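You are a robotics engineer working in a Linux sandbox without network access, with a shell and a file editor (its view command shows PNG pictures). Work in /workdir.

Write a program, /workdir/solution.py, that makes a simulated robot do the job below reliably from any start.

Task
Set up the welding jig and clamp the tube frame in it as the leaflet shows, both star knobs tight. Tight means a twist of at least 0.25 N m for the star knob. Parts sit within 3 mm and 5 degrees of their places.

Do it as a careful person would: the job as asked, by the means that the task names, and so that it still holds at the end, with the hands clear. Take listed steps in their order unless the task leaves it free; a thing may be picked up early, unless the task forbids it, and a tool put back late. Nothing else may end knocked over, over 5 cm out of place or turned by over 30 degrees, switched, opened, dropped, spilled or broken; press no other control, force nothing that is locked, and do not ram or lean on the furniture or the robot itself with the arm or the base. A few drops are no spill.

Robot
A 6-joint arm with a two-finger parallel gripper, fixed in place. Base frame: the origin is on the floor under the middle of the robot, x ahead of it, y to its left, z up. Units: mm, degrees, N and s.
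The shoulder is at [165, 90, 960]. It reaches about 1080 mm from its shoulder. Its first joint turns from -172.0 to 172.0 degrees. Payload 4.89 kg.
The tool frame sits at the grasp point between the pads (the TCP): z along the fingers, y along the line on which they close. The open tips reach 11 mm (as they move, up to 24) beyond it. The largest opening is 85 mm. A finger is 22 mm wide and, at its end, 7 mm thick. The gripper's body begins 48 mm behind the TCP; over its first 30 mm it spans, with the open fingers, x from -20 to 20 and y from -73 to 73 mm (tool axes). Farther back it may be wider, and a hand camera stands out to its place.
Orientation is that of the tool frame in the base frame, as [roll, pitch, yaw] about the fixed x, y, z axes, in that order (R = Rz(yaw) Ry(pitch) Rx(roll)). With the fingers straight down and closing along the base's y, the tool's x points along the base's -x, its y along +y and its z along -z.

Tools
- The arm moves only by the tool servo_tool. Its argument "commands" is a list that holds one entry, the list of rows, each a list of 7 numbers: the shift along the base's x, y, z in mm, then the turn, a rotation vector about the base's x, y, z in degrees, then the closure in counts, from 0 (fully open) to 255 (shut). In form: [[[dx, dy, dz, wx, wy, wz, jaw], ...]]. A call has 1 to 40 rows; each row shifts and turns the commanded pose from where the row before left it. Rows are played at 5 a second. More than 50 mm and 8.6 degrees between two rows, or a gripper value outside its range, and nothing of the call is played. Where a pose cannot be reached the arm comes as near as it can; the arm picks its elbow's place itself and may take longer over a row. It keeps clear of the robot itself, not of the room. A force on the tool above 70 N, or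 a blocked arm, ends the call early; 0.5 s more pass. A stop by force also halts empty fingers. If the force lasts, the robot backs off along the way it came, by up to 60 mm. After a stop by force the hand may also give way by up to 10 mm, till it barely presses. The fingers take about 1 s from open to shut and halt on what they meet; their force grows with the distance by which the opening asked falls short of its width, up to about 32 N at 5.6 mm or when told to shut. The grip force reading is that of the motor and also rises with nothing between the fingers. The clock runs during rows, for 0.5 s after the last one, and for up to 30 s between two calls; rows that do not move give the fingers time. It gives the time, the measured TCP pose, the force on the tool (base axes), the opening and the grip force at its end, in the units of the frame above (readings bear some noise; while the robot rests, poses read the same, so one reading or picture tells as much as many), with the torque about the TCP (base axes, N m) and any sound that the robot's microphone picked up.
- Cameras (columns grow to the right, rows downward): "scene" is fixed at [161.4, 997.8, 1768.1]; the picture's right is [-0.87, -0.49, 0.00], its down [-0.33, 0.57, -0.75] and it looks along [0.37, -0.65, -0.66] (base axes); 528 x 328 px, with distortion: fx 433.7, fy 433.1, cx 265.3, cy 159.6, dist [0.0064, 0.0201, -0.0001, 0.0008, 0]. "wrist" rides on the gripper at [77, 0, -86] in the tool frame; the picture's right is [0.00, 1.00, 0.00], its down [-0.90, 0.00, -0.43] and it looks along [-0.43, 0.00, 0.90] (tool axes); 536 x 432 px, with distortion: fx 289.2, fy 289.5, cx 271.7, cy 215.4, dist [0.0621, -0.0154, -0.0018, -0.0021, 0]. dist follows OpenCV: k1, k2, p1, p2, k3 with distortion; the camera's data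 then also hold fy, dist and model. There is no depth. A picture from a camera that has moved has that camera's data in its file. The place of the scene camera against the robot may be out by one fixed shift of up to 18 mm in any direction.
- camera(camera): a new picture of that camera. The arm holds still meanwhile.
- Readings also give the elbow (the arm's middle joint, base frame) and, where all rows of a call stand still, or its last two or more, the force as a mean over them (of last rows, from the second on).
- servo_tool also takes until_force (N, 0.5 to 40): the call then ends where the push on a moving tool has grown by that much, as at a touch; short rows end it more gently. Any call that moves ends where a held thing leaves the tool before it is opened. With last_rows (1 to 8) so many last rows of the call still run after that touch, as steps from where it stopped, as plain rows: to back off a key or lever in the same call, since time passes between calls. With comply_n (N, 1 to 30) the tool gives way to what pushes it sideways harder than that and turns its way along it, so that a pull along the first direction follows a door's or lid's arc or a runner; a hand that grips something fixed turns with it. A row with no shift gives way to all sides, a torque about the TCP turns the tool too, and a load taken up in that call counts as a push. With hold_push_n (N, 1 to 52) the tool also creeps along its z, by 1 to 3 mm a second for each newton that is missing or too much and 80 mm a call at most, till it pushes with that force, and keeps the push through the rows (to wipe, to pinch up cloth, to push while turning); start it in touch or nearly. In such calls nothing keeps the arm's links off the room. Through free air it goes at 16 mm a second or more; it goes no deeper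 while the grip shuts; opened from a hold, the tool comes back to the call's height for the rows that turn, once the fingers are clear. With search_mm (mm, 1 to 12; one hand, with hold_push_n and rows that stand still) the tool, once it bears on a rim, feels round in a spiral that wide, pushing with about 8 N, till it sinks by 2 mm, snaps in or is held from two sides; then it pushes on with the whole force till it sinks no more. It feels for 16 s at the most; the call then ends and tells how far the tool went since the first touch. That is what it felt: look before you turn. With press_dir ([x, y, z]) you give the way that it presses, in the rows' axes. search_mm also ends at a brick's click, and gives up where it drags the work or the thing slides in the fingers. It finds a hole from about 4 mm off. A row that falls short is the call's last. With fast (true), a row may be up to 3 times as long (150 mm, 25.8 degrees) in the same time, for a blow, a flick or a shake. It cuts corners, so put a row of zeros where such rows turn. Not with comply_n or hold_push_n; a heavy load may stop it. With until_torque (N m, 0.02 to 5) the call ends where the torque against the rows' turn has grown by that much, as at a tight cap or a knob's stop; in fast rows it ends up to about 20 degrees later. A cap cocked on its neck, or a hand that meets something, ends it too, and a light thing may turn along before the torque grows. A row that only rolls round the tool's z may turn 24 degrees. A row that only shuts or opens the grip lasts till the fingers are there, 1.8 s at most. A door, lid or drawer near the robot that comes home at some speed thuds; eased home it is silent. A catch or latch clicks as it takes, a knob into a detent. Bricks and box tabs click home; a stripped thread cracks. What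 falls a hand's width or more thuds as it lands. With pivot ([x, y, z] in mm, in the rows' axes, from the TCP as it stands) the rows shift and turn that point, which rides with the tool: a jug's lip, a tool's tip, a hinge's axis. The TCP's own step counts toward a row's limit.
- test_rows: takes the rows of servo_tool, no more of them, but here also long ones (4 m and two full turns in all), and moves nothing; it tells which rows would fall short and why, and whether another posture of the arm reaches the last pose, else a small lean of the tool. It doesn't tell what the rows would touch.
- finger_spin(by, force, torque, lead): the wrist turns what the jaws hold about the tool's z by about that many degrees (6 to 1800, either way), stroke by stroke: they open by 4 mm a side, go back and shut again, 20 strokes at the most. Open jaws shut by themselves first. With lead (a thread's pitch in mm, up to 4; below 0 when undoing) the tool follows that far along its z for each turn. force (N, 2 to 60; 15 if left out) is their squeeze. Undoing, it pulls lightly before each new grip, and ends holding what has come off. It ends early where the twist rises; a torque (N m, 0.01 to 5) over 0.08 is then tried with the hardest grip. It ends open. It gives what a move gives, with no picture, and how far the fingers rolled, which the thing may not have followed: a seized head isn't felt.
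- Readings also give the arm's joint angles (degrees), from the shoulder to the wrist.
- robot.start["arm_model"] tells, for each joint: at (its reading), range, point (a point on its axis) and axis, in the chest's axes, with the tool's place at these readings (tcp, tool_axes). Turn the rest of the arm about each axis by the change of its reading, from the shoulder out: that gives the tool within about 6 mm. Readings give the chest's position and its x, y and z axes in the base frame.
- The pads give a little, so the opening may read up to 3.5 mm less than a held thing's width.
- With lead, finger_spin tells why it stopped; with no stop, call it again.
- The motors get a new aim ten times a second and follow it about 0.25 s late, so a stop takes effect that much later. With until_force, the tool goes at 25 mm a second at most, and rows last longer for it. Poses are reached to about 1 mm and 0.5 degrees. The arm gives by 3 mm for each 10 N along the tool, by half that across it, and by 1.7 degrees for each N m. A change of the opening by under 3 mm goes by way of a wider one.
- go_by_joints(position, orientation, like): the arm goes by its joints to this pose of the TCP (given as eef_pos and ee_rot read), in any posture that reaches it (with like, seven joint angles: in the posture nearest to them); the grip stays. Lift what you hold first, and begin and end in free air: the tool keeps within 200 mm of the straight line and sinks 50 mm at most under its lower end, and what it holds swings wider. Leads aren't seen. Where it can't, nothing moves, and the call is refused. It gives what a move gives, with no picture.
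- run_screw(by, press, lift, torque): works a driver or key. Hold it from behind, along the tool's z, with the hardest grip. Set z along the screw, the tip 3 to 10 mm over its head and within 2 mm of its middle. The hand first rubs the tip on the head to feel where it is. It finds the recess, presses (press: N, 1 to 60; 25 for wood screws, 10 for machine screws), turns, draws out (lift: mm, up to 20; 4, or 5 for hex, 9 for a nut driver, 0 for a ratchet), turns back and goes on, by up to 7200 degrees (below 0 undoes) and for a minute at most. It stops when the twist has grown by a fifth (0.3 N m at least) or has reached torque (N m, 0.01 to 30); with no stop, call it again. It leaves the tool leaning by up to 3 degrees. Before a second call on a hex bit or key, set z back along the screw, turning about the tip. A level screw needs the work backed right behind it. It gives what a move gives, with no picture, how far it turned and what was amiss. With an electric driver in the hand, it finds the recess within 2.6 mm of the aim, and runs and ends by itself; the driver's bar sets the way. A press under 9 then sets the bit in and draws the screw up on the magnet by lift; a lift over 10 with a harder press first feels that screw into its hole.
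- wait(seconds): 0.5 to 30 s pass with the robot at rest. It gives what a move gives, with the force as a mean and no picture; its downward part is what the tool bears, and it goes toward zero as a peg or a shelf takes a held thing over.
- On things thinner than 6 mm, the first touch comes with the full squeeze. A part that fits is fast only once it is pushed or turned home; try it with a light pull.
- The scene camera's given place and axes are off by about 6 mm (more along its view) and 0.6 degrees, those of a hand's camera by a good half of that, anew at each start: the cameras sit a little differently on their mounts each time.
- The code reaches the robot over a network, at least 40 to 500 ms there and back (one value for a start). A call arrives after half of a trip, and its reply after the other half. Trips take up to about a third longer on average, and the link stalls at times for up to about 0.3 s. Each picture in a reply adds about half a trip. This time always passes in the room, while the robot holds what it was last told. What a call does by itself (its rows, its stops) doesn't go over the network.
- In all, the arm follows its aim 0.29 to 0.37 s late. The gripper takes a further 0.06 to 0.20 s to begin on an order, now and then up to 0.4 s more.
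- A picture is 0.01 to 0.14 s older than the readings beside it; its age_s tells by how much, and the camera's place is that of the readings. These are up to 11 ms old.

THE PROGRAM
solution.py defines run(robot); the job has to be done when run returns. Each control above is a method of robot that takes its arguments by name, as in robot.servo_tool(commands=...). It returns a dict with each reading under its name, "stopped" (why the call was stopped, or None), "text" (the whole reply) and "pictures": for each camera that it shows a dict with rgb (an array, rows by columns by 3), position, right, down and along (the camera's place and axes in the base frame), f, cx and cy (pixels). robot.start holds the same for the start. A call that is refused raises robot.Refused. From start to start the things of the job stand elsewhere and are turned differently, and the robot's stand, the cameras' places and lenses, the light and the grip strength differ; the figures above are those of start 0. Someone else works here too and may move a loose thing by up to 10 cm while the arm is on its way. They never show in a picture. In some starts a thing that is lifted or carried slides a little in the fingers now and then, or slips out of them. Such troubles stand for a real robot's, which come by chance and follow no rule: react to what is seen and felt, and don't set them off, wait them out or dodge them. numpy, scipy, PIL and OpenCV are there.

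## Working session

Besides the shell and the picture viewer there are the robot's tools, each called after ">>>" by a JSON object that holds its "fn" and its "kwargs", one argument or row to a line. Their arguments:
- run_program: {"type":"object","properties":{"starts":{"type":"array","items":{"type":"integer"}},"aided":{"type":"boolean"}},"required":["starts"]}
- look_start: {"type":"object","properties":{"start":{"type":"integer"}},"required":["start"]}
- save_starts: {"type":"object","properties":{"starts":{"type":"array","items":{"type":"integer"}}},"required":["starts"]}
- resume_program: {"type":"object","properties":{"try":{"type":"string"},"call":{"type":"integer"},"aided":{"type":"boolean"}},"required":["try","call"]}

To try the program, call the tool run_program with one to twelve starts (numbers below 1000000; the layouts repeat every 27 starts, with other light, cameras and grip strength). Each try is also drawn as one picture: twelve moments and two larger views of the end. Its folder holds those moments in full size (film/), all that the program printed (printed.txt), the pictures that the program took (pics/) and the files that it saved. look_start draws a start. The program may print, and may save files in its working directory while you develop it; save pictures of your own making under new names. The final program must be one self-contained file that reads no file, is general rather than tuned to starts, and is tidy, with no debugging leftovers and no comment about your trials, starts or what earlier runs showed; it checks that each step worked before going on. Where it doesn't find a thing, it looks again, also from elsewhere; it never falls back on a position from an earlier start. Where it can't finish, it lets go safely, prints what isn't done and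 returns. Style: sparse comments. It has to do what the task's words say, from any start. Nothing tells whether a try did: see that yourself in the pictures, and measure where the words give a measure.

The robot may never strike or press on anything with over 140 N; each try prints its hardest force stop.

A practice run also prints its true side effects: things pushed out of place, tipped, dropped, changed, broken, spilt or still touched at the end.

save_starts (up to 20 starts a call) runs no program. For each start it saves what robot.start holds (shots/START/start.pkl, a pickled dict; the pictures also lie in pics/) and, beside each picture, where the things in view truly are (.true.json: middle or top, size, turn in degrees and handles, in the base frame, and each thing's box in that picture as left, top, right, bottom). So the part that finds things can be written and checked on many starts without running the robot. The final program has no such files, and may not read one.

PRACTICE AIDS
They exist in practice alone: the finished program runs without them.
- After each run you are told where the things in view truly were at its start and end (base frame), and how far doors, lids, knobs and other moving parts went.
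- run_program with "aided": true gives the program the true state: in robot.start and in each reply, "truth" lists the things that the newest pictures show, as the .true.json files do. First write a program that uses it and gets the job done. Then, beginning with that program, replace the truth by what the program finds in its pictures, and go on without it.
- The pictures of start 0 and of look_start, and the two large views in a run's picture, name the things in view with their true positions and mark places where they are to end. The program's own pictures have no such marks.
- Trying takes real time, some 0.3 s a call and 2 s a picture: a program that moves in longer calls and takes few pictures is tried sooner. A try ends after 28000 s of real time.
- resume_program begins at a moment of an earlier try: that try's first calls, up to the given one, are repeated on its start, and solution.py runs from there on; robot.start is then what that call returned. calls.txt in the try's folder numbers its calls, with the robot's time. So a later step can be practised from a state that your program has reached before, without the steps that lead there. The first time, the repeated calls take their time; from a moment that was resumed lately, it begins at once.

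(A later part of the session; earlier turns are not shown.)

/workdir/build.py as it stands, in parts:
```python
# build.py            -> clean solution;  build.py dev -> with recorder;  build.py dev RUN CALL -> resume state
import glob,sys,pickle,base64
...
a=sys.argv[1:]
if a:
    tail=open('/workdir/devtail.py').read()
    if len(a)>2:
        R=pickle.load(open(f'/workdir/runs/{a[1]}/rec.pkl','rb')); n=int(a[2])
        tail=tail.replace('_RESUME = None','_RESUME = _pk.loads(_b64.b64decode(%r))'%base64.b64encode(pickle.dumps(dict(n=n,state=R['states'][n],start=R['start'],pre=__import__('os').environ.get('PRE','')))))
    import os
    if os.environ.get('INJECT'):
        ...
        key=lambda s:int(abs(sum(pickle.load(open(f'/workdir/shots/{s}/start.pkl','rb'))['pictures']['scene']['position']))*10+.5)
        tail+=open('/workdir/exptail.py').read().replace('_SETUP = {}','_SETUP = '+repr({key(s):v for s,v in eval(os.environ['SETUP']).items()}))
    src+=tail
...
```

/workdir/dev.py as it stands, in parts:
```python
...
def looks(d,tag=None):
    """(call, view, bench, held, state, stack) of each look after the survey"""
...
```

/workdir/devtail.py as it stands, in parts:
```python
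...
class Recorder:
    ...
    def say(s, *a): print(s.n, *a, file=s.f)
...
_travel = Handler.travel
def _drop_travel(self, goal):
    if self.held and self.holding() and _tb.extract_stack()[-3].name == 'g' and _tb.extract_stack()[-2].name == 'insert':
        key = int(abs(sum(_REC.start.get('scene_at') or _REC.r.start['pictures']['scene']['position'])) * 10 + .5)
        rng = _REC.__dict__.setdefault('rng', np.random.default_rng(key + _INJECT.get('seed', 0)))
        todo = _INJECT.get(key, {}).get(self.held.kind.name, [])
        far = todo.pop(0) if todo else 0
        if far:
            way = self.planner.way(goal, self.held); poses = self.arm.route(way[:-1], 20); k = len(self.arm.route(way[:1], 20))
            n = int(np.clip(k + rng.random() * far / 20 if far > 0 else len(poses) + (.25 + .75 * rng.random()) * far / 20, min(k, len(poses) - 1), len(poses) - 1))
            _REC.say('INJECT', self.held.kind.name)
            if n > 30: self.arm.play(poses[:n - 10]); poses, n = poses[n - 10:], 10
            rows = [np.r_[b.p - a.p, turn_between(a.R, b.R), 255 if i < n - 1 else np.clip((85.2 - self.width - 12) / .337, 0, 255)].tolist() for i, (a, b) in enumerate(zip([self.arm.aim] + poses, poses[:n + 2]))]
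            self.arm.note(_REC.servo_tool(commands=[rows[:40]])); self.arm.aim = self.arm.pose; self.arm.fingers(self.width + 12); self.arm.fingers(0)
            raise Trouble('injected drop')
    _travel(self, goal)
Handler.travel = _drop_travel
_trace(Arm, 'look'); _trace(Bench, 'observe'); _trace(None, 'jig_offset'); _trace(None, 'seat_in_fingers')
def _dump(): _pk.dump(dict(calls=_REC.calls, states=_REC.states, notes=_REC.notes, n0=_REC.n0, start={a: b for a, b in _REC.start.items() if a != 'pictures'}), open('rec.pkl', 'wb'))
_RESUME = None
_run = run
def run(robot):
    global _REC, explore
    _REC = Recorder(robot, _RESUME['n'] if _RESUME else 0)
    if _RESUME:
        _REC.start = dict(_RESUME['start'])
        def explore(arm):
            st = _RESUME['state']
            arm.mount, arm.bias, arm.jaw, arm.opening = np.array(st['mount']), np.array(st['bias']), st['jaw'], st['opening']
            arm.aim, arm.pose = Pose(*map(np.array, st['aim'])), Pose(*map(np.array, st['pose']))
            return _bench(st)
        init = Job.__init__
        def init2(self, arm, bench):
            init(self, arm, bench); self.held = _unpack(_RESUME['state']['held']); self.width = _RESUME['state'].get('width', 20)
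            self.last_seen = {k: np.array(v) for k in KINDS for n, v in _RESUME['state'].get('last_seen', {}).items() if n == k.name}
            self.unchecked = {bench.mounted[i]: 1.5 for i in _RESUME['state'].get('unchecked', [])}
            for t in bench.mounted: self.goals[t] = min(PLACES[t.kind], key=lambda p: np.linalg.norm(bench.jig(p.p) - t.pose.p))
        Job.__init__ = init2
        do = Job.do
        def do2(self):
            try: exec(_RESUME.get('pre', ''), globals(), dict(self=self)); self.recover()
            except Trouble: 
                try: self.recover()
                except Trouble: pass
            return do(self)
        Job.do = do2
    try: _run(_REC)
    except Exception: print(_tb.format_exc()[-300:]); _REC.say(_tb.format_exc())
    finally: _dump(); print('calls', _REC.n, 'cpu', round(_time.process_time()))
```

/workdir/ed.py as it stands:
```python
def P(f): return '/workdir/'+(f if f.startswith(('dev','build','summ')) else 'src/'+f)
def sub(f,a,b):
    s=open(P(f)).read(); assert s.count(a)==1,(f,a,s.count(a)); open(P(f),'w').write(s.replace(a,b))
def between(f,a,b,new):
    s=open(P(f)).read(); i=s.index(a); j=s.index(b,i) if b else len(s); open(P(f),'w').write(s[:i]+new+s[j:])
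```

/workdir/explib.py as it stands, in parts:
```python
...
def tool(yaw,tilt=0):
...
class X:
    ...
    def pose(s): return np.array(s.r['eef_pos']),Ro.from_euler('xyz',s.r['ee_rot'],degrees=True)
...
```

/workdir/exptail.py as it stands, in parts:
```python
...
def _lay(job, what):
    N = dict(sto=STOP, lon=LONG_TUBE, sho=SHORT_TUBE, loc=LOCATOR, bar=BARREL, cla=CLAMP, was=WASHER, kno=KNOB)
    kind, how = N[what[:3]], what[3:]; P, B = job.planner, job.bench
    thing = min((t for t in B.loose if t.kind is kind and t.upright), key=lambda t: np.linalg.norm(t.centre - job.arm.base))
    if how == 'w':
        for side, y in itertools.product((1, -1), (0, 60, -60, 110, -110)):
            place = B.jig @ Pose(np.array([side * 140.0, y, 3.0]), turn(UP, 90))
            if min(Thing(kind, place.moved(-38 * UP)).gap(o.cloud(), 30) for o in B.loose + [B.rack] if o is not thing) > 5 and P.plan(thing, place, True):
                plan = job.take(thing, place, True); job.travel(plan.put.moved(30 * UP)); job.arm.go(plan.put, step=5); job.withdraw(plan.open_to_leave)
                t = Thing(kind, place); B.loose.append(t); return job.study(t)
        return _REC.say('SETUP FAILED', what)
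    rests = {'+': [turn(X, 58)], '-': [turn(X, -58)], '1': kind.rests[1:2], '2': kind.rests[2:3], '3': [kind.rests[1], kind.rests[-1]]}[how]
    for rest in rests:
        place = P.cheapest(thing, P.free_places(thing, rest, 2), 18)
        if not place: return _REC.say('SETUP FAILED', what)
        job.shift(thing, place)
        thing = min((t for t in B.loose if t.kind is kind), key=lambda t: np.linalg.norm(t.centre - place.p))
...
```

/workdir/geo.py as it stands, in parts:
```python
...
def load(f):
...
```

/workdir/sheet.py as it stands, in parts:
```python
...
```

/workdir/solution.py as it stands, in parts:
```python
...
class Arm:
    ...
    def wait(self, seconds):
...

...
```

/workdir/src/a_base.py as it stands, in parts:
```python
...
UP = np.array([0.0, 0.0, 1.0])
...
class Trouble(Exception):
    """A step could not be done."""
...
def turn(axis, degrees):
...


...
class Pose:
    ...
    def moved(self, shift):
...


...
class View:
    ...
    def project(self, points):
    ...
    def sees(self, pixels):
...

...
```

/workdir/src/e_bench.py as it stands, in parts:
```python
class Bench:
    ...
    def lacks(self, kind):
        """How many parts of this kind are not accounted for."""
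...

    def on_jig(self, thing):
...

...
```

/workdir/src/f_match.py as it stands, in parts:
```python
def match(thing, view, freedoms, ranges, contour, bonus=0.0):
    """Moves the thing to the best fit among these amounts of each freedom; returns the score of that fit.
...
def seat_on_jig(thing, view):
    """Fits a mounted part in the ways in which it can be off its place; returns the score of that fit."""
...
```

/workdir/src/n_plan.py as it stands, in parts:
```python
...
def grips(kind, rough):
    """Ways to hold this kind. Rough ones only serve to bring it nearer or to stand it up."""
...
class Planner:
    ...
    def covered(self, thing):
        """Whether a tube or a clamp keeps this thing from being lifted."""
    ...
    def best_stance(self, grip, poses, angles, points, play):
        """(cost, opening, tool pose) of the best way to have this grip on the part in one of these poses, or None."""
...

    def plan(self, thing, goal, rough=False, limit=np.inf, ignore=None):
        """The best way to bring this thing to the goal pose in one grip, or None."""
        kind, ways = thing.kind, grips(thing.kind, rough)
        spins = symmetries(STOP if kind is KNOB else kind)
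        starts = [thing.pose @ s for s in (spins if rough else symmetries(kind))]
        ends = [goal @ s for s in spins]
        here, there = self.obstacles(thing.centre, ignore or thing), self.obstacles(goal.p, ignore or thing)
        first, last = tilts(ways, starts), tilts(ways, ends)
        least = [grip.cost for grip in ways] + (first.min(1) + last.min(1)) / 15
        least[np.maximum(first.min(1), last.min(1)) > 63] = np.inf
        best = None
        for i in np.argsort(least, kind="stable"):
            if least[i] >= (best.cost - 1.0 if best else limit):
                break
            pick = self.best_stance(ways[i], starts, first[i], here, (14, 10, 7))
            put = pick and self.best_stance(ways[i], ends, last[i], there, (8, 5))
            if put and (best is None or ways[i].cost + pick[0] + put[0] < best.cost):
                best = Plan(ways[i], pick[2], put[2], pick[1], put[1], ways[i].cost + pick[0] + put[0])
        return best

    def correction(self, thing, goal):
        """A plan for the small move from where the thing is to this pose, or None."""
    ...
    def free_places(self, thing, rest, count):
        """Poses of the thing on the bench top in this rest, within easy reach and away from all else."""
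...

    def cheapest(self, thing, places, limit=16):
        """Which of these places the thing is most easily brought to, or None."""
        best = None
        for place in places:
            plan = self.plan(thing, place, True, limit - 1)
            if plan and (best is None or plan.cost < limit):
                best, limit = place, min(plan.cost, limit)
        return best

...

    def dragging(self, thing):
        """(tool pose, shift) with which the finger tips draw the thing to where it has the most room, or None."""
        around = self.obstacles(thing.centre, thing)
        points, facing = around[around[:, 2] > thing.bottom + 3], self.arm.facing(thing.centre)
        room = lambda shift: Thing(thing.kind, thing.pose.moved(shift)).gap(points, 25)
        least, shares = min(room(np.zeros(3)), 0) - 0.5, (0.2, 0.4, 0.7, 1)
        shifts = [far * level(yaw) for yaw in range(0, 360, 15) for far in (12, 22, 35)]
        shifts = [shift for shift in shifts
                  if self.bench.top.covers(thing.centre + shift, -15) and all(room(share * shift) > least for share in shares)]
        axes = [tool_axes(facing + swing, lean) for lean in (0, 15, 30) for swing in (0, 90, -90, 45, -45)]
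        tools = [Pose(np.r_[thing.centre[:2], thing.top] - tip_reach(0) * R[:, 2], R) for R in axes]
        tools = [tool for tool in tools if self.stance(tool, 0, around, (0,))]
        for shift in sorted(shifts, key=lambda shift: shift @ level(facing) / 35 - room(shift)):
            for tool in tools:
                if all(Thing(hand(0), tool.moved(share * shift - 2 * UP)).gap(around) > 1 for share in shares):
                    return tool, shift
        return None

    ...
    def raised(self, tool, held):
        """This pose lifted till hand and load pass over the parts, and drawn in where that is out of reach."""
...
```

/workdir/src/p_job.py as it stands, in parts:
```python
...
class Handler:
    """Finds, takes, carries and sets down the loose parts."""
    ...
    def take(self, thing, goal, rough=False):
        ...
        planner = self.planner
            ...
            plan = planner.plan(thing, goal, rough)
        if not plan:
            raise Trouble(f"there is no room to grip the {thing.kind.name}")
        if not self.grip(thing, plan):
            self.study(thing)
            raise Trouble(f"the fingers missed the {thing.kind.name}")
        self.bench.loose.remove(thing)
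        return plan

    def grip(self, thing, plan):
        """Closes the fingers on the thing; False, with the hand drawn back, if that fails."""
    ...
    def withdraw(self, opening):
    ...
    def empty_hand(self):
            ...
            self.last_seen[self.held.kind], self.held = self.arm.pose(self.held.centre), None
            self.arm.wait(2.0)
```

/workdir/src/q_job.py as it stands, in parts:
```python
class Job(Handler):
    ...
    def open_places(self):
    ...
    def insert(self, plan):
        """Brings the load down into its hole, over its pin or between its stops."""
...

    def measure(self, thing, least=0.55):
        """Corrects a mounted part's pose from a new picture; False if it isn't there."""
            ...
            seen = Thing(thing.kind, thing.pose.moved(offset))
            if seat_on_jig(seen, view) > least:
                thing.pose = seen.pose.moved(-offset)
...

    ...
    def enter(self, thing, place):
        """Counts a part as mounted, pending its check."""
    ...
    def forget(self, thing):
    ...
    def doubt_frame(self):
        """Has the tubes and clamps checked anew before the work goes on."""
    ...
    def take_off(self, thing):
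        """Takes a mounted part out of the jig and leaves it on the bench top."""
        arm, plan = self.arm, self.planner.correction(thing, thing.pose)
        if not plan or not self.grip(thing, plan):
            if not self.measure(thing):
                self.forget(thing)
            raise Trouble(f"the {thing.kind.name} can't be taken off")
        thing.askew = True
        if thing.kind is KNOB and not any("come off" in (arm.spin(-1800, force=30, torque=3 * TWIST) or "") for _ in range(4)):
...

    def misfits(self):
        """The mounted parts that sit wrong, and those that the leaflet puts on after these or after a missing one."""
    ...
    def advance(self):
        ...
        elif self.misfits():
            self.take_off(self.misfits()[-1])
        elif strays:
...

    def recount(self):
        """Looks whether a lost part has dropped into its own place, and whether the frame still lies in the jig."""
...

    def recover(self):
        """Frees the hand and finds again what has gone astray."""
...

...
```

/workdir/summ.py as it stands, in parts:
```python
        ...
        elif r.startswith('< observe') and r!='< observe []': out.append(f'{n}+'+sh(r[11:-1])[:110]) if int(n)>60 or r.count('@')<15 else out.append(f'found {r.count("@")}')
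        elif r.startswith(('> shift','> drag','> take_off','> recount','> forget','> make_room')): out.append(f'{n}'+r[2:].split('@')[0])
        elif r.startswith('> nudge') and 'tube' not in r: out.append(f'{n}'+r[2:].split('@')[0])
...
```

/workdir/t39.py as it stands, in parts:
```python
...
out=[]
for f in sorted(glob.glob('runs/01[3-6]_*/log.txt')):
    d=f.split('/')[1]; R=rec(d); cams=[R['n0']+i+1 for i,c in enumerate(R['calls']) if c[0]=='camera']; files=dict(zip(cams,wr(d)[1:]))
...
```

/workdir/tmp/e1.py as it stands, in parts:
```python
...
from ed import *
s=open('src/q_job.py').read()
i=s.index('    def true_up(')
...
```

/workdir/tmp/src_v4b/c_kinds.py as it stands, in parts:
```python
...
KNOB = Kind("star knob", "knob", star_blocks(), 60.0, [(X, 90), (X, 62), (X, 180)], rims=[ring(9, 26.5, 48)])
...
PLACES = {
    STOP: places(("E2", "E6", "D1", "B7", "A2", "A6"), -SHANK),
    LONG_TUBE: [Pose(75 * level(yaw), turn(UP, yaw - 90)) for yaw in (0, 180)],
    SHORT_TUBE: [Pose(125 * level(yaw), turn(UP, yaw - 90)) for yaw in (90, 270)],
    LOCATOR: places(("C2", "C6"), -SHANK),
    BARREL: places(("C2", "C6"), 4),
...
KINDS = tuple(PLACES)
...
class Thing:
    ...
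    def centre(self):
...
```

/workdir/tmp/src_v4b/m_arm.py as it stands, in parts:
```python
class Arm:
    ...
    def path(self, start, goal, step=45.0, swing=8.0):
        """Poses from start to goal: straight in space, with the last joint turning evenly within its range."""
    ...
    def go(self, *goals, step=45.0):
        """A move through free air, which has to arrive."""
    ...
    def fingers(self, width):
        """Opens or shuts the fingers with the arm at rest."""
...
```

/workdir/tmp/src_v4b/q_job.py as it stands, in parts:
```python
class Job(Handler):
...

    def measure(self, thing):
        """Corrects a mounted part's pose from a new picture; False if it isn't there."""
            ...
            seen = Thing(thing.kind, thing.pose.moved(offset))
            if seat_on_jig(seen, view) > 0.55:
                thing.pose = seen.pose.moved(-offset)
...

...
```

```bash
cd /workdir && cat > tmp/e3.py <<'EOF'
import sys; sys.path.insert(0,'/workdir')
from ed import *
sub('n_plan.py','''    def plan(self, thing, goal, rough=False, limit=np.inf, ignore=None):
        """The best way to bring this thing to the goal pose in one grip, or None."""
        kind, ways = thing.kind, grips(thing.kind, rough)
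''','''    def plan(self, thing, goal, rough=False, limit=np.inf, ignore=None, picks=None):
        """The best way to bring this thing to the goal pose in one grip, or None. picks keeps the stances tried on it."""
        kind, ways, picks = thing.kind, grips(thing.kind, rough), {} if picks is None else picks
''')
sub('n_plan.py','''            pick = self.best_stance(ways[i], starts, first[i], here, (14, 10, 7))
            put = pick and''','''            if i not in picks:
                picks[i] = self.best_stance(ways[i], starts, first[i], here, (14, 10, 7))
            pick = picks[i]
            put = pick and''')
between('n_plan.py','    def cheapest(','    def dragging(','''    def cheapest(self, thing, places, picks, usable=None):
        """Which of these places, if usable, the thing is most easily brought to; or None."""
        best, limit = None, 16
        for place in places:
            plan = self.plan(thing, place, True, limit - 1, picks=picks)
            if plan and (best is None or plan.cost < limit) and (usable is None or usable(Thing(thing.kind, place))):
                best, limit = place, min(plan.cost, limit)
        return best

    def stopover(self, thing, goal=None):
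        """Where to put a thing so that it gets a step nearer to standing upright within reach of the goal, or None."""
        kind, picks = thing.kind, {}
        if self.covered(thing) or not self.plan(thing, thing.pose, True, 15, picks=picks):
            return None
        to_goal = lambda moved: not (goal and thing.upright) or self.plan(moved, goal, False, 6, thing)
        to_stand = lambda moved: self.plan(moved, Pose(np.r_[moved.centre[:2], self.bench.table]), True, 14, thing)
        best = self.cheapest(thing, self.free_places(thing, kind.rests[0], 4)[:12], picks, to_goal)
        if not best and not thing.upright and kind.height < 26:
            best = self.cheapest(thing, [place for angle in (32, -32) for place in self.free_places(thing, turn(X, angle), 1)], picks)
        if not best and not thing.upright and not kind.long:
            best = self.cheapest(thing, self.free_places(thing, kind.rests[1], 2), picks, to_stand)
        if not best and self.bench.on_jig(thing):
            best = self.cheapest(thing, self.free_places(thing, thing.pose.R, 1)[::3], picks)
        return best

''')
sub('exptail.py' ,'','') if 0 else None
s=open('exptail.py').read().replace("P.cheapest(thing, P.free_places(thing, rest, 2), 18)","P.cheapest(thing, P.free_places(thing, rest, 2), {})"); open('exptail.py','w').write(s)
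EOF
python tmp/e3.py && (OMP_NUM_THREADS=1 timeout 550 python -u t42.py 016_start23:652  016_start38:594 016_start35:406 > tmp/o1.txt 2>&1 & OMP_NUM_THREADS=1 timeout 550 python -u t42.py 016_start25:598 016_start36:625 016_start36:581  > tmp/o2.txt 2>&1; wait; cat tmp/o1.txt tmp/o2.txt)
```

```text
016_start23:652 [star knob@[776.9, 33.7, 785.9]ax[-0.0, 0.0, -1.0]] local [array([26., 83., 13.])]
  ! the star knob is caught in the jig
   [] 9.3 s
  take_off star knob@[750.5, 0.3, 831.6] plan(c0.3 t0,0 w37 o51,45)
   [] 9.4 s
   [('shift', 'star knob@[776.9, 33.7, 785.9]ax[-0.0, 0.0, -1.0]', 'star knob@[700.5, 230.3, 753.9]ax[-0.0, 0.0, -1.0]', 'plan(c10.8 t0,0 w37 o47,45)')] 19.6 s
016_start38:594 [washer@[781.5, -166.0, 787.9]ax[-0.0, -1.0, -0.01]~] local [array([ 32., -66.,  16.])]
  ! the washer is caught in the jig
   [] 1.2 s
  take_off washer@[750.0, -49.5, 812.5] plan(c4.9 t0,0 w24 o38,32)
   [] 2.7 s
  take_off bridge clamp@[750.0, -149.5, 801.7]~ plan(c0.6 t0,0 w25 o39,33)
   [] 1.0 s
   [('shift', 'washer@[781.5, -166.0, 787.9]ax[-0.0, -1.0, -0.01]~', 'washer@[700.1, 180.5, 750.9]ax[0.53, -0.0, 0.85]', 'plan(c7.0 t16,43 w24 o34,32)')] 3.3 s
016_start35:406 [long tube@[697.1, -65.1, 784.7], hinge barrel@[785.1, -47.5, 783.7]ax[-0.98, 0.21, 0.0]] local [array([-54.,  35.,  12.]), array([34., 53., 12.])]
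   [('shift', 'hinge barrel@[785.1, -47.5, 783.7]ax[-0.98, 0.21, 0.0]', 'hinge barrel@[700.7, 179.7, 755.6]ax[0.0, -0.53, 0.85]', 'plan(c4.9 t0,58 w23 o37,31)')] 1.9 s
016_start25:598 [star knob@[795.9, 40.8, 784.1]ax[-0.63, 0.61, 0.48]~] local [array([46., 91., 12.])]
  ! the star knob is caught in the jig
   [] 0.9 s
  take_off star knob@[749.5, -0.1, 831.1] plan(c0.4 t0,0 w37 o51,45)
   [] 0.9 s
  take_off washer@[749.5, -100.1, 814.5] plan(c2.4 t0,0 w24 o38,32)
   [] 1.4 s
  take_off washer@[749.5, -0.1, 814.6] plan(c2.3 t0,0 w24 o38,32)
   [] 1.1 s
  take_off bridge clamp@[749.5, -0.1, 801.1]~ plan(c0.6 t0,0 w25 o39,33)
   [] 0.9 s
  ! the star knob is caught in the jig
   [('drag', 'star knob@[795.9, 40.8, 784.1]ax[-0.63, 0.61, 0.48]~', '[[795.9, 40.8, 831.2], [-17.5, -30.31, 0.0]]')] 1.0 s
016_start36:625 [star knob@[776.0, -15.8, 787.4]ax[0.78, 0.34, 0.52]~] local [array([27., 85., 15.])]
  ! the star knob is caught in the jig
   [] 1.0 s
  take_off star knob@[749.5, -50.4, 830.3] plan(c0.3 t0,0 w37 o51,45)
   [] 0.9 s
  take_off washer@[749.5, -150.4, 813.2] plan(c2.6 t0,0 w24 o38,32)
   [] 1.5 s
  take_off washer@[749.5, -50.4, 813.3] plan(c2.6 t0,0 w24 o38,32)
   [] 1.7 s
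  take_off bridge clamp@[749.5, -50.4, 801.3]~ plan(c1.0 t0,0 w25 o39,33)
   [] 0.9 s
   [('shift', 'star knob@[776.0, -15.8, 787.4]ax[0.78, 0.34, 0.52]~', 'star knob@[719.5, 179.6, 758.0]ax[0.0, 1.0, 0.0]', 'plan(c10.4 t36,0 w26X o40,34)')] 3.6 s
016_start36:581 [star knob@[776.0, -15.8, 787.4]ax[0.78, 0.34, 0.52]~] local [array([27., 85., 15.])]
  ! the star knob is caught in the jig
   [] 0.9 s
  take_off washer@[749.5, -150.4, 813.2] plan(c2.6 t0,0 w24 o38,32)
   [] 1.4 s
  take_off washer@[749.5, -50.4, 813.3] plan(c2.6 t0,0 w24 o38,32)
   [] 1.5 s
  take_off bridge clamp@[749.5, -50.4, 801.3]~ plan(c1.0 t0,0 w25 o39,33)
   [] 1.3 s
   [('shift', 'star knob@[776.0, -15.8, 787.4]ax[0.78, 0.34, 0.52]~', 'star knob@[719.5, 179.6, 758.0]ax[0.0, 1.0, 0.0]', 'plan(c10.4 t36,0 w26X o40,34)')] 3.6 s
```

```bash
cd /workdir && cat > tmp/e4.py <<'EOF'
import sys; sys.path.insert(0,'/workdir')
from ed import *
between('build.py',"    if len(a)>2:","    import os","""    L=[]
    for x in a[1:]:
        d,n,*pre=x.split(':',2); R=pickle.load(open(f'/workdir/runs/{d}/rec.pkl','rb')); n=int(n)
        L.append(dict(n=n,state=R['states'][n],start=R['start'],pre=''.join(pre),key=R['calls'][n-1-R['n0']][2]['time'],src=x))
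    if L: tail=tail.replace('_RESUMES = []','_RESUMES = _pk.loads(_b64.b64decode(%r))'%base64.b64encode(pickle.dumps(L)))
""")
sub('devtail.py','_RESUME = None\n','_RESUMES = []\n')
sub('devtail.py',"""    _REC = Recorder(robot,""","""    _RESUME = min(_RESUMES, key=lambda r: abs(r['key'] - robot.start['time'])) if _RESUMES and robot.start['time'] > 1 else None
    if _RESUME: print('resume', _RESUME['src'], _RESUME['key'], robot.start['time'])
    _REC = Recorder(robot,""")
EOF
python tmp/e4.py && python build.py dev 016_start23:652 016_start25:598 016_start36:625 016_start38:594 016_start35:379 016_start34:432 && tail -32 devtail.py && sed -n '595,600p' runs/016_start25/calls.txt | cut -c1-200; grep -n '^598 ' runs/016_start25/log.txt | cut -c1-200
```

```text
1292:598 cam
1293:598 < jig_offset [-0.21, -0.06, 0.0]
1294:598 < seat_on_jig 0.83
1295:598 < measure True
1296:598 > errors star knob@[749.5, -0.1, 831.1]
1297:598 < errors [0.00, 0.00]
1298:598 > mount star knob [0.0, -50.0, 47.0]
1299:598 > choose star knob [749.5, -100.1, 819.2]
1300:598 > free [star knob@[795.9, 40.8, 784.1]ax[-0.63, 0.61, 0.48]~q0.45] [749.5, -100.1, 819.2]
1301:598 > drag star knob@[795.9, 40.8, 784.1]ax[-0.63, 0.61, 0.48]~q0.45
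Traceback (most recent call last):
  File "/workdir/build.py", line 10, in <module>
    L.append(dict(n=n,state=R['states'][n],start=R['start'],pre=''.join(pre),key=R['calls'][n-1-R['n0']][2]['time'],src=x))
                                                                                 ~~~~~~~~~~~~~~~~~~~~~~~~~~^^^^^^^^
KeyError: 'time'
```

```bash
cd /workdir && python - <<'EOF'
import pickle
R=pickle.load(open('runs/016_start25/rec.pkl','rb'))
print(R['calls'][597][0],R['calls'][597][2]); print(R['calls'][596][2].keys()); print(R['start'].keys())
EOF
sed -n '596,600p' runs/016_start25/calls.txt | cut -c1-200; head -3 runs/016_start25/calls.txt | cut -c1-200; ls runs/016_start25; ls runs | tail -3
```

```text
camera {'stopped': None, 'text': 'taken', 'taken': ''}
dict_keys(['stopped', 'text', 'time', 'eef_pos', 'ee_rot', 'force', 'moment', 'opening', 'grip_force', 'joint angles', 'elbow', "joints allow a turn about the tool's z of", 'chest position', 'chest axes'])
dict_keys(['stopped', 'text', 'time', 'eef_pos', 'ee_rot', 'force', 'moment', 'opening', 'grip_force', 'joint angles', 'elbow', 'chest position', 'chest axes', 'arm_model'])
596 1583.2 s servo_tool
597 1585.6 s servo_tool
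598 1585.9 s camera
599 1619.0 s servo_tool
600 1624.0 s servo_tool
1 1.7 s servo_tool
2 2.0 s camera
3 4.3 s servo_tool
calls.txt
film
film.png
log.txt
pics
printed.txt
rec.pkl
solution.py
016_start36
016_start38
016_start39
```

```bash
cd /workdir && cat > tmp/e5.py <<'EOF'
import sys; sys.path.insert(0,'/workdir')
from ed import *
sub('build.py',"        L.append(dict(n=n,","        m=n\n        while 'time' not in R['calls'][m-1-R['n0']][2]: m-=1\n        print(x,'-> resume at call',m)\n        L.append(dict(n=m,")
sub('build.py',"R['calls'][n-1-R['n0']][2]['time']","R['calls'][m-1-R['n0']][2]['time']")
EOF
python tmp/e5.py && python build.py dev 016_start23:652 016_start25:598 016_start36:625 016_start38:594 016_start35:379 016_start34:432 && tail -32 devtail.py
```

```text
016_start23:652 -> resume at call 651
016_start25:598 -> resume at call 597
016_start36:625 -> resume at call 624
016_start38:594 -> resume at call 593
016_start35:379 -> resume at call 379
016_start34:432 -> resume at call 432
_RESUMES = []
_run = run
def run(robot):
    global _REC, explore
    _RESUME = min(_RESUMES, key=lambda r: abs(r['key'] - robot.start['time'])) if _RESUMES and robot.start['time'] > 1 else None
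    if _RESUME: print('resume', _RESUME['src'], _RESUME['key'], robot.start['time'])
    _REC = Recorder(robot, _RESUME['n'] if _RESUME else 0)
    if _RESUME:
        _REC.start = dict(_RESUME['start'])
        def explore(arm):
            st = _RESUME['state']
            arm.mount, arm.bias, arm.jaw, arm.opening = np.array(st['mount']), np.array(st['bias']), st['jaw'], st['opening']
            arm.aim, arm.pose = Pose(*map(np.array, st['aim'])), Pose(*map(np.array, st['pose']))
            return _bench(st)
        init = Job.__init__
        def init2(self, arm, bench):
            init(self, arm, bench); self.held = _unpack(_RESUME['state']['held']); self.width = _RESUME['state'].get('width', 20)
            self.last_seen = {k: np.array(v) for k in KINDS for n, v in _RESUME['state'].get('last_seen', {}).items() if n == k.name}
            self.unchecked = {bench.mounted[i]: 1.5 for i in _RESUME['state'].get('unchecked', [])}
            for t in bench.mounted: self.goals[t] = min(PLACES[t.kind], key=lambda p: np.linalg.norm(bench.jig(p.p) - t.pose.p))
        Job.__init__ = init2
        do = Job.do
        def do2(self):
            try: exec(_RESUME.get('pre', ''), globals(), dict(self=self)); self.recover()
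            except Trouble: 
                try: self.recover()
                except Trouble: pass
            return do(self)
        Job.do = do2
    try: _run(_REC)
    except Exception: print(_tb.format_exc()[-300:]); _REC.say(_tb.format_exc())
    finally: _dump(); print('calls', _REC.n, 'cpu', round(_time.process_time()))
```

>>> {"fn": "resume_program", "kwargs": {
  "try": "016_start25",
  "call": 597
}}

```text
start 25: the program ran to its end; ended at 2175 s after 200 calls; force stops 1, the hardest at 70 N; side effects: none; picture: runs/017_start25/film.png
truly, at the start (base frame, mm): stop pin middle [958.0, -470.0, 766.0], turned -171.0 degrees; stop pin middle [577.0, -63.0, 766.0], turned 122.0 degrees; stop pin middle [602.0, -209.0, 766.0], turned 133.0 degrees; stop pin middle [881.0, -383.0, 766.0], turned 163.0 degrees; stop pin middle [566.0, -363.0, 766.0], turned 157.0 degrees; stop pin middle [881.0, -323.0, 766.0], turned -113.0 degrees; long frame tube middle [852.0, 201.0, 752.0], turned -177.0 degrees; short frame tube middle [679.0, 358.0, 752.0], turned 178.0 degrees; locating pin middle [618.0, -577.0, 773.0], turned -107.0 degrees; hinge barrel middle [680.0, -566.0, 751.0], turned -161.0 degrees; bridge clamp middle [729.0, -348.0, 746.0], turned 3.0 degrees; thick washer middle [814.0, -500.0, 745.0], turned -72.0 degrees; long frame tube middle [750.0, 250.0, 752.0], turned 1.0 degrees; short frame tube middle [858.0, 426.0, 752.0], turned 81.0 degrees; locating pin middle [579.0, -411.0, 773.0], turned 46.0 degrees; hinge barrel middle [659.0, -237.0, 751.0], turned -5.0 degrees
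truly, at the end (base frame, mm): stop pin middle [964.0, -472.0, 766.0], turned -168.0 degrees; stop pin middle [850.0, 50.0, 776.0], turned 137.0 degrees; stop pin middle [800.0, 100.0, 776.0], turned 133.0 degrees; stop pin middle [650.0, 50.0, 776.0], turned 171.0 degrees; stop pin middle [700.0, -200.0, 776.0], turned 157.0 degrees; stop pin middle [850.0, -150.0, 776.0], turned -98.0 degrees; long frame tube middle [852.0, 201.0, 752.0], turned -177.0 degrees; short frame tube middle [679.0, 358.0, 752.0], turned 178.0 degrees; locating pin middle [618.0, -577.0, 773.0], turned -107.0 degrees; hinge barrel middle [680.0, -566.0, 751.0], turned -161.0 degrees; bridge clamp middle [729.0, -348.0, 746.0], turned 3.0 degrees; thick washer middle [814.0, -500.0, 745.0], turned -72.0 degrees; long frame tube middle [750.0, 250.0, 752.0], turned 1.0 degrees; short frame tube middle [858.0, 426.0, 752.0], turned 81.0 degrees; locating pin middle [579.0, -411.0, 773.0], turned 46.0 degrees; hinge barrel middle [659.0, -237.0, 751.0], turned -5.0 degrees
resume 016_start38:594 1347.2 1409.6
Not done: the hinge barrel is no longer where it was; still to be mounted: long tube, long tube, short tube, short tube, bridge clamp, bridge clamp, washer, washer, star knob, star knob
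calls 793 cpu 749
```

View /workdir/runs/017_start25/film.png

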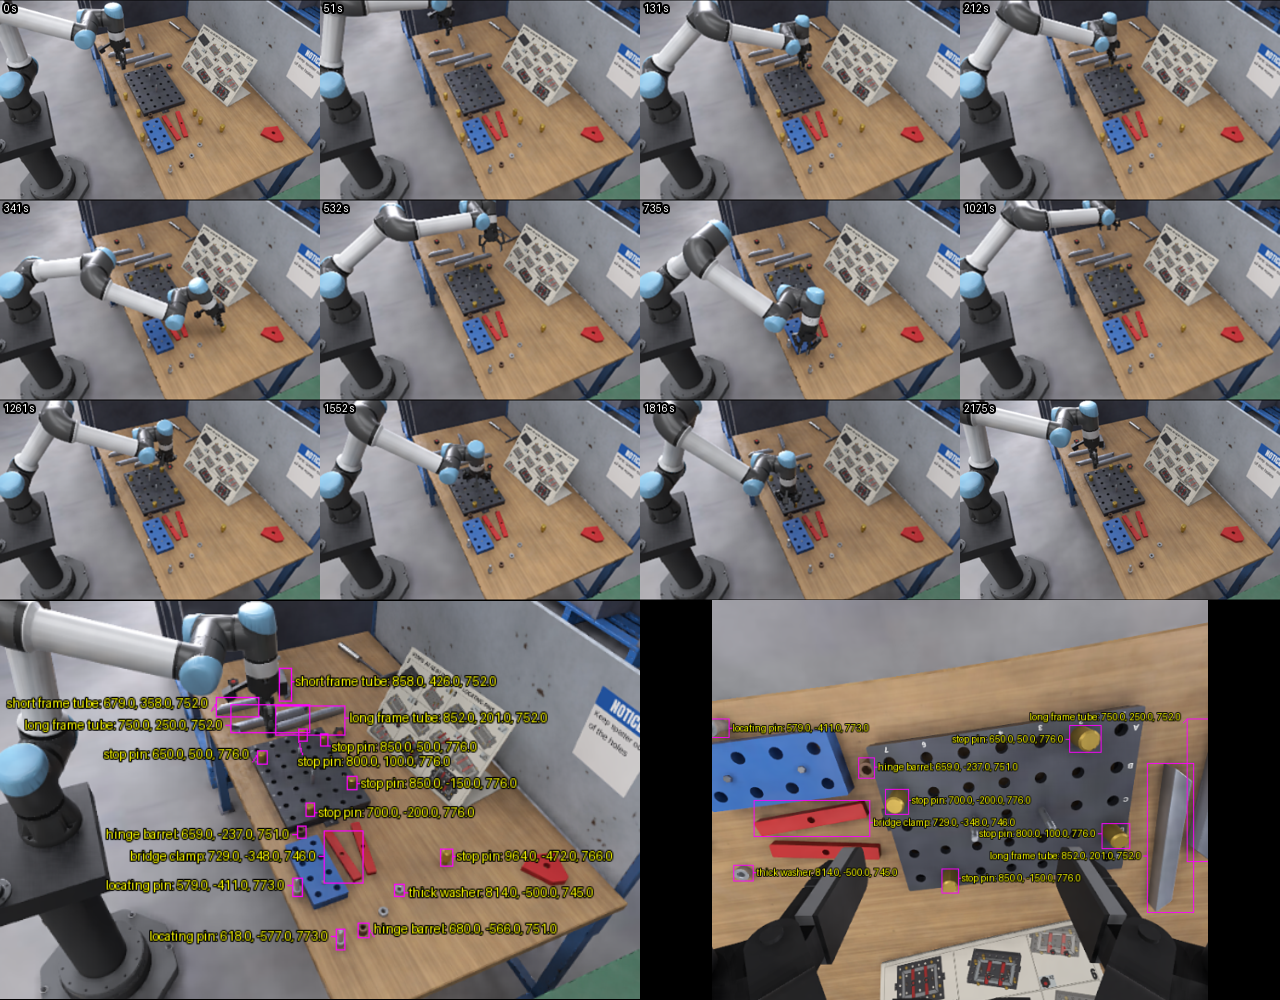

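```bash
cd /workdir; head -20 runs/017_start25/log.txt | cut -c1-250; diff <(head -60 runs/017_start25/calls.txt) <(head -60 runs/016_start25/calls.txt) | head -30; wc -l runs/017_start25/calls.txt; sed -n '590,600p' runs/017_start25/calls.txt
```

```text
593 > recover
593 > empty_hand
593 > do
593 > advance
593 > free [washer@[781.5, -166.0, 787.9]ax[-0.0, -1.0, -0.01]~]
593 < free False
593 > make_room washer@[781.5, -166.0, 787.9]ax[-0.0, -1.0, -0.01]~
593 ! make_room the washer is caught in the jig
593 ! advance the washer is caught in the jig
593 > recover
593 > empty_hand
593 > advance
593 > free [washer@[781.5, -166.0, 787.9]ax[-0.0, -1.0, -0.01]~]
593 < free False
593 > take_off washer@[750.0, -49.5, 812.5]
593 > grip washer@[750.0, -49.5, 812.5] plan(c4.9 t0,0 w24 o38,32)
594 servo n5 d[-64.6, 115.4, 18.6] j140  -> t1418 [904.5, 58.0, 1003.1] [171.8, 28.3, 113.7] F[0.3, 0.0, 0.0] M[0.0, 0.04, -0.01] o38.5 
595 wait n0 d[0.0, 0.0, 0.0] j0 seconds=1.0 -> t1420 [904.4, 57.8, 1003.4] [171.9, 28.2, 113.7] F[0.4, 0.1, 0.6] M[0.02, -0.02, 0.01] o38.5 
596 servo n8 d[-154.6, -107.7, -92.9] j140  -> t1422 [749.7, -51.7, 912.4] [179.6, -0.1, 165.0] F[-0.7, -0.1, 0.5] M[-0.04, 0.04, 0.03] o38.5 
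597 servo n16 d[0.0, 0.9, -75.9] j140 until_force=6 -> t1427 [749.9, -49.5, 835.5] [-179.8, -0.3, 164.9] F[0.4, -0.5, 0.3] M[0.02, -0.01, 0.0] o38.5 
6,60c6,60
< 6 10.0 s camera
< 7 13.2 s servo_tool
< 8 13.5 s camera
< 9 16.8 s servo_tool
< 10 16.9 s camera
< 11 20.3 s servo_tool
< 12 20.6 s camera
< 13 23.9 s servo_tool
< 14 24.1 s camera
< 15 29.0 s servo_tool
< 16 29.1 s camera
< 17 32.5 s servo_tool
< 18 32.8 s camera
< 19 35.0 s servo_tool
< 20 35.1 s camera
< 21 38.3 s servo_tool
< 22 40.1 s wait
< 23 40.4 s camera
< 24 43.0 s servo_tool
< 25 43.2 s camera
< 26 45.8 s servo_tool
< 27 46.1 s camera
< 28 49.4 s servo_tool
< 29 51.1 s wait
< 30 51.3 s camera
< 31 53.6 s servo_tool
< 32 55.4 s wait
< 33 55.7 s camera
< 34 58.1 s servo_tool
797 runs/017_start25/calls.txt
590 1394.2 s servo_tool
591 1396.9 s servo_tool
592 1399.4 s finger_spin
593 1401.7 s finger_spin
594 1403.8 s servo_tool
595 1405.4 s servo_tool
596 1406.8 s servo_tool
597 1409.6 s servo_tool
598 1418.0 s servo_tool
599 1419.8 s wait
600 1422.4 s servo_tool
```

```bash
cd /workdir && cat > t44.py <<'EOF'
from dev import *
import collections,sys
T=collections.defaultdict(list)
for f in sorted(glob.glob('runs/01[3-6]_*/log.txt')):
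    cur=None
    for l in open(f):
        m=re.match(r'\d+ > measure ([a-z ]+)@',l)
        if m: cur=m[1]
        m=re.match(r'\d+ < seat_on_jig ([\d.]+)',l)
        if m: T[cur].append(float(m[1]))
for k,v in T.items(): print(k,len(v),np.percentile(v,[0,1,5,25,50,95]).round(2))
F=collections.defaultdict(list)
for d in [x.split('/')[1] for x in sorted(glob.glob('runs/016_*'))][:8]:
    for n,v,B,held,st,stack in looks(d,'measure'):
        if len(B.mounted)<4: continue
        last=B.mounted[-1].kind
        for kind in KINDS[KINDS.index(last):KINDS.index(last)+2]:
            if kind.long: continue
            for p in PLACES[kind]:
                t=Thing(kind,B.jig@p)
                if any(np.linalg.norm(m.centre-t.centre)<8 and m.kind is kind for m in B.mounted): continue
                px=v.project(t.centre[None])[0]
                if np.linalg.norm(t.centre-v.pose.p)<300 and (abs(px-v.size/2)<v.size*.35).all() and v.sees(px[None])[0]:
                    F[kind.name].append(seat_on_jig(t,v))
for k,v in F.items(): print('empty',k,len(v),np.percentile(v,[50,90,99,100]).round(2))
EOF
OMP_NUM_THREADS=1 timeout 560 python -u t44.py
```

```text
stop pin 215 [0.64 0.65 0.68 0.72 0.74 0.78]
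long tube 373 [0.52 0.63 0.83 0.86 0.94 0.95]
short tube 394 [0.85 0.86 0.87 0.89 0.91 0.92]
locating pin 62 [0.29 0.6  0.8  0.81 0.82 0.85]
hinge barrel 59 [0.75 0.75 0.76 0.78 0.79 0.82]
bridge clamp 158 [0.64 0.76 0.77 0.81 0.92 0.94]
washer 54 [0.79 0.8  0.81 0.82 0.83 0.85]
star knob 48 [0.82 0.82 0.82 0.83 0.83 0.83]
empty stop pin 8 [0.2  0.23 0.25 0.26]
empty locating pin 17 [0.32 0.34 0.37 0.38]
empty hinge barrel 15 [0.66 0.69 0.71 0.71]
empty washer 15 [0.72 0.74 0.75 0.75]
empty star knob 89 [0.46 0.57 0.7  0.71]
```

```bash
cd /workdir && cat > tmp/e6.py <<'EOF'
import sys; sys.path.insert(0,'/workdir')
from ed import *
sub('q_job.py','def measure(self, thing, least=0.55):','def measure(self, thing):')
sub('q_job.py','seat_on_jig(seen, view) > least','seat_on_jig(seen, view) > 0.55')
sub('q_job.py','''        if not plan or not self.grip(thing, plan):
            if not self.measure(thing):
                self.forget(thing)
            raise Trouble(f"the {thing.kind.name} can't be taken off")
''','''        if not plan:
            raise Trouble(f"there is no room to take off the {thing.kind.name}")
        if not self.grip(thing, plan):
            self.forget(thing)
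            raise Trouble(f"the fingers missed the {thing.kind.name}")
''')
sub('q_job.py','self.take_off(self.misfits()[-1])','self.take_off(max(self.misfits(), key=lambda thing: KINDS.index(thing.kind)))')
between('q_job.py','    def recount(','    def recover(','''    def reclaim(self, kind, place):
        """Counts a lost part as mounted if it has dropped into this place: it must show there and fill the fingers."""
        thing = Thing(kind, self.bench.jig @ place, askew=kind is KNOB)
        plan = self.measure(thing) and self.planner.correction(thing, thing.pose)
        if plan and self.grip(thing, plan):
            self.enter(thing, place)
            self.withdraw(plan.open_to_leave)

    def recount(self):
        """After a part is lost at the jig: is the frame still in place, and has the part dropped into its own?"""
        self.doubt_frame()
        for thing in list(self.unchecked):
            if not self.measure(thing):
                self.forget(thing)
        for kind, place in self.open_places():
            if self.bench.lacks(kind) and np.hypot(*(self.last_seen.get(kind, np.inf) - self.bench.jig(place.p))[:2]) < 20:
                self.reclaim(kind, place)

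''')
sub('devtail.py',"""        far = todo.pop(0) if todo else 0
        if far:
""","""        far = todo.pop(0) if todo else 0
        if far == 'in': _REC.drop_in = True
        elif isinstance(far, tuple):
            shift = (self.bench.jig([far[0], far[1], 0]) - goal(self.held.centre)) * [1, 1, 0]
            pose = self.planner.raised(goal.moved(shift), self.held)
            if len(far) > 2: pose = Pose(pose.p, turn(UP, far[2]) @ pose.R)
            _travel(self, pose); _REC.say('INJECT', self.held.kind.name, far); self.arm.fingers(self.width + 14); self.arm.fingers(0)
            raise Trouble('injected drop')
        elif far:
""")
sub('devtail.py',"Handler.travel = _drop_travel\n","""Handler.travel = _drop_travel
_lower = Handler.lower
def _drop_lower(self, tool, above, beyond):
    if _REC.__dict__.pop('drop_in', 0):
        self.arm.go(tool.moved((above + 3) * UP), step=10); _REC.say('INJECT', self.held.kind.name, 'in'); self.arm.fingers(self.width + 12); self.arm.go(self.arm.aim.moved(45 * UP)); self.arm.fingers(0)
        raise Trouble('injected drop')
    return _lower(self, tool, above, beyond)
Handler.lower = _drop_lower
""")
sub('summ.py',"'> recount',","'> recount','> reclaim',")
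EOF
python tmp/e6.py && sed -n '/def true_up/,$p' src/q_job.py | head -150
```

```text
    def true_up(self, thing, within):
        """Checks a mounted part and corrects it. One that can't be corrected is marked to come off again."""
        clamped = thing.kind in (LONG_TUBE, CLAMP) and any(
            other.kind is KNOB and np.hypot(*(other.centre - thing.centre)[:2]) < 95 for other in self.bench.mounted)
        slacks = (1,) if clamped or thing.kind is KNOB else (0, 0.3, 0.6, 1)
        for slack in slacks:
            if not self.measure(thing):
                self.forget(thing)
                raise Trouble(f"the {thing.kind.name} is not at its place")
            distance, swing = self.errors(thing)
            if distance < within + slack * (2.8 - within) and swing < 2.5 + 2 * slack:
                del self.unchecked[thing]
                return
            if slack < slacks[-1]:
                self.nudge(thing)
        thing.askew = True
        raise Trouble(f"the {thing.kind.name} does not sit in its place")

    def enter(self, thing, place):
        """Counts a part as mounted, pending its check."""
        self.bench.mounted.append(thing)
        self.goals[thing] = place
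        self.unchecked[thing] = 1.2 if thing.kind in TUBES else 1.6

    def forget(self, thing):
        self.bench.mounted.remove(thing)
        del self.goals[thing]
        self.unchecked.pop(thing, None)
        self.last_seen[thing.kind] = thing.centre

    def doubt_frame(self):
        """Has the tubes and clamps checked anew before the work goes on."""
        for thing in self.bench.mounted:
            if thing.kind.long:
                self.unchecked.setdefault(thing, 1.8)

    def mount(self, kind, place):
        goal = self.bench.jig @ place
        first = goal @ ROOMY[kind] if kind in TUBES else goal
        plan = self.take(self.choose(kind, first), first)
        tool = self.insert(plan)
        thing = Thing(kind, first, askew=kind is KNOB and not self.tighten(tool))
        self.enter(thing, place)
        if kind in (SHORT_TUBE, BARREL, WASHER, KNOB) and all(other is not kind for other, _ in self.open_places()):
            self.doubt_frame()
        self.withdraw(plan.open_to_leave + 6 * (kind is KNOB))
        if thing.askew:
            raise Trouble("the star knob does not get tight")

    def take_off(self, thing):
        """Takes a mounted part out of the jig and leaves it on the bench top."""
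        arm, plan = self.arm, self.planner.correction(thing, thing.pose)
        if not plan:
            raise Trouble(f"there is no room to take off the {thing.kind.name}")
        if not self.grip(thing, plan):
            self.forget(thing)
            raise Trouble(f"the fingers missed the {thing.kind.name}")
        thing.askew = True
        if thing.kind is KNOB and not any("come off" in (arm.spin(-1800, force=30, torque=3 * TWIST) or "") for _ in range(4)):
            self.withdraw(plan.open_to_pick)
            raise Trouble("the star knob does not come off")
        self.forget(thing)
        self.park()

    def misfits(self):
        """The mounted parts that sit wrong, and those that the leaflet puts on after these or after a missing one."""
        mounted = self.bench.mounted
        kinds = [kind for kind, _ in self.open_places()] + [thing.kind for thing in mounted if thing.askew]
        first = min(map(KINDS.index, kinds), default=len(KINDS))
        return [thing for thing in mounted if thing.askew or KINDS.index(thing.kind) > first]

    def make_room(self, stray):
        """For a part that has fallen into the jig where the fingers can't get at it."""
        clamps = [thing for thing in self.bench.mounted if thing.kind is CLAMP and thing.gap(stray.cloud(), 30) < 30]
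        if clamps:
            min(clamps, key=lambda clamp: clamp.gap(stray.cloud(), 30)).askew = True
        else:
            self.doubt_frame()
            self.drag(stray)
        raise Trouble(f"the {stray.kind.name} is caught in the jig")

    def advance(self):
        """Takes the next step: clears the jig of what doesn't belong there, checks a part or mounts one."""
        strays = [thing for thing in self.bench.loose if self.bench.on_jig(thing)]
        if strays and self.free(strays):
            self.doubt_frame()
        elif self.misfits():
            self.take_off(max(self.misfits(), key=lambda thing: KINDS.index(thing.kind)))
        elif strays:
            self.make_room(strays[0])
        elif self.unchecked:
            self.true_up(*next(iter(self.unchecked.items())))
        else:
            self.mount(*self.open_places()[0])

    def reclaim(self, kind, place):
        """Counts a lost part as mounted if it has dropped into this place: it must show there and fill the fingers."""
        thing = Thing(kind, self.bench.jig @ place, askew=kind is KNOB)
        plan = self.measure(thing) and self.planner.correction(thing, thing.pose)
        if plan and self.grip(thing, plan):
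            self.enter(thing, place)
            self.withdraw(plan.open_to_leave)

    def recount(self):
        """After a part is lost at the jig: is the frame still in place, and has the part dropped into its own?"""
        self.doubt_frame()
        for thing in list(self.unchecked):
            if not self.measure(thing):
                self.forget(thing)
        for kind, place in self.open_places():
            if self.bench.lacks(kind) and np.hypot(*(self.last_seen.get(kind, np.inf) - self.bench.jig(place.p))[:2]) < 20:
                self.reclaim(kind, place)

    def recover(self):
        """Frees the hand and finds again what has gone astray."""
        self.empty_hand()
        if any(self.bench.lacks(kind) and self.bench.plate.covers(spot, 60) for kind, spot in self.last_seen.items()):
            self.recount()
        while self.last_seen:
            kind = next(iter(self.last_seen))
            self.search(kind)
            del self.last_seen[kind]

    def do(self):
        """Works through the leaflet; returns why it had to give up, or None."""
        mishaps, shaken, most = [], False, 0
        for _ in range(250):
            try:
                if shaken:
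                    self.recover()
                shaken = False
                if not self.open_places() and not self.unchecked:
                    return None
                self.advance()
            except Trouble as trouble:
                mishaps, shaken = mishaps + [trouble], True
                if len(mishaps) > 12 or sum(isinstance(mishap, Missing) for mishap in mishaps) > 1:
                    return trouble
            if len(self.goals) > most and not self.unchecked:
                mishaps, most = [], len(self.goals)
        return Trouble("the work makes no headway")

    def stand_clear(self):
        """Leaves any load on the bench and lifts the hand away from the work."""
        self.empty_hand()
        self.arm.set_opening(85)
        self.travel(Pose(self.bench.jig([-120, 0, 260]), tool_axes(self.arm.facing(self.bench.jig.p))))
```

```bash
cd /workdir && cat > tmp/e7.py <<'EOF'
import sys; sys.path.insert(0,'/workdir')
from ed import *
sub('p_job.py','''            self.arm.wait(2.0)''','''            self.arm.fingers(self.width + 5)
            self.arm.wait(2.0)''')
EOF
python tmp/e7.py && rm -rf tmp/src_v5 && cp -r src tmp/src_v5 && INJECT='{0:dict(sto=["in"],loc=["in"],kno=[(35,85)]),1:dict(bar=["in"],kno=[0,(35,-85)]),2:dict(sho=["in"],was=[0,(30,-66)]),3:dict(lon=["in"],was=["in"],kno=["in"]),4:dict(cla=["in"],kno=[0,(-35,80)]),5:dict(bar=[(-70,30)],cla=[(30,0)]),6:dict(sho=[0,(0,60)],cla=[0,(-20,-20,40)]),7:dict(lon=[0,(0,-20)],loc=[(70,-60)],was=[(-30,20)]),8:dict(sto=[0,0,0,(20,20)],bar=[0,(30,-90)],kno=[(0,0)]),9:dict(loc=[0,(30,90)],was=[(40,50)],kno=[0,(0,10)]),10:dict(sho=[(40,100,20)],bar=[(100,0)],kno=[(-100,0)]),11:dict(lon=[(60,0,15)],cla=[(0,30,20)],was=[0,(0,-80)])}' python build.py dev && python - <<'EOF'
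import ast,builtins
src=open('/workdir/solution.py').read(); t=ast.parse(src)
names={n.id for n in ast.walk(t) if isinstance(n,ast.Name) and isinstance(n.ctx,ast.Store)}|{n.name for n in ast.walk(t) if isinstance(n,(ast.FunctionDef,ast.ClassDef))}|{a.arg for n in ast.walk(t) if isinstance(n,ast.arguments) for a in n.args+n.kwonlyargs+[x for x in (n.vararg,n.kwarg) if x]}|{(a.asname or a.name) for n in ast.walk(t) if isinstance(n,(ast.Import,ast.ImportFrom)) for a in n.names}|{n.name for n in ast.walk(t) if isinstance(n,ast.ExceptHandler)}
print({n.id for n in ast.walk(t) if isinstance(n,ast.Name)}-names-set(dir(builtins)))
defs={n.name for n in ast.walk(t) if isinstance(n,ast.FunctionDef)}|{n.attr for n in ast.walk(t) if isinstance(n,ast.Attribute) and isinstance(n.ctx,ast.Store)}
print({n.attr for n in ast.walk(t) if isinstance(n,ast.Attribute) and isinstance(n.value,(ast.Name,ast.Attribute)) and ast.unparse(n.value).split('.')[-1] in('self','arm','bench','planner','job')}-defs)
EOF
```

```text
set()
{'kind', 'p', 'R', 'ROLL_LIMIT'}
```

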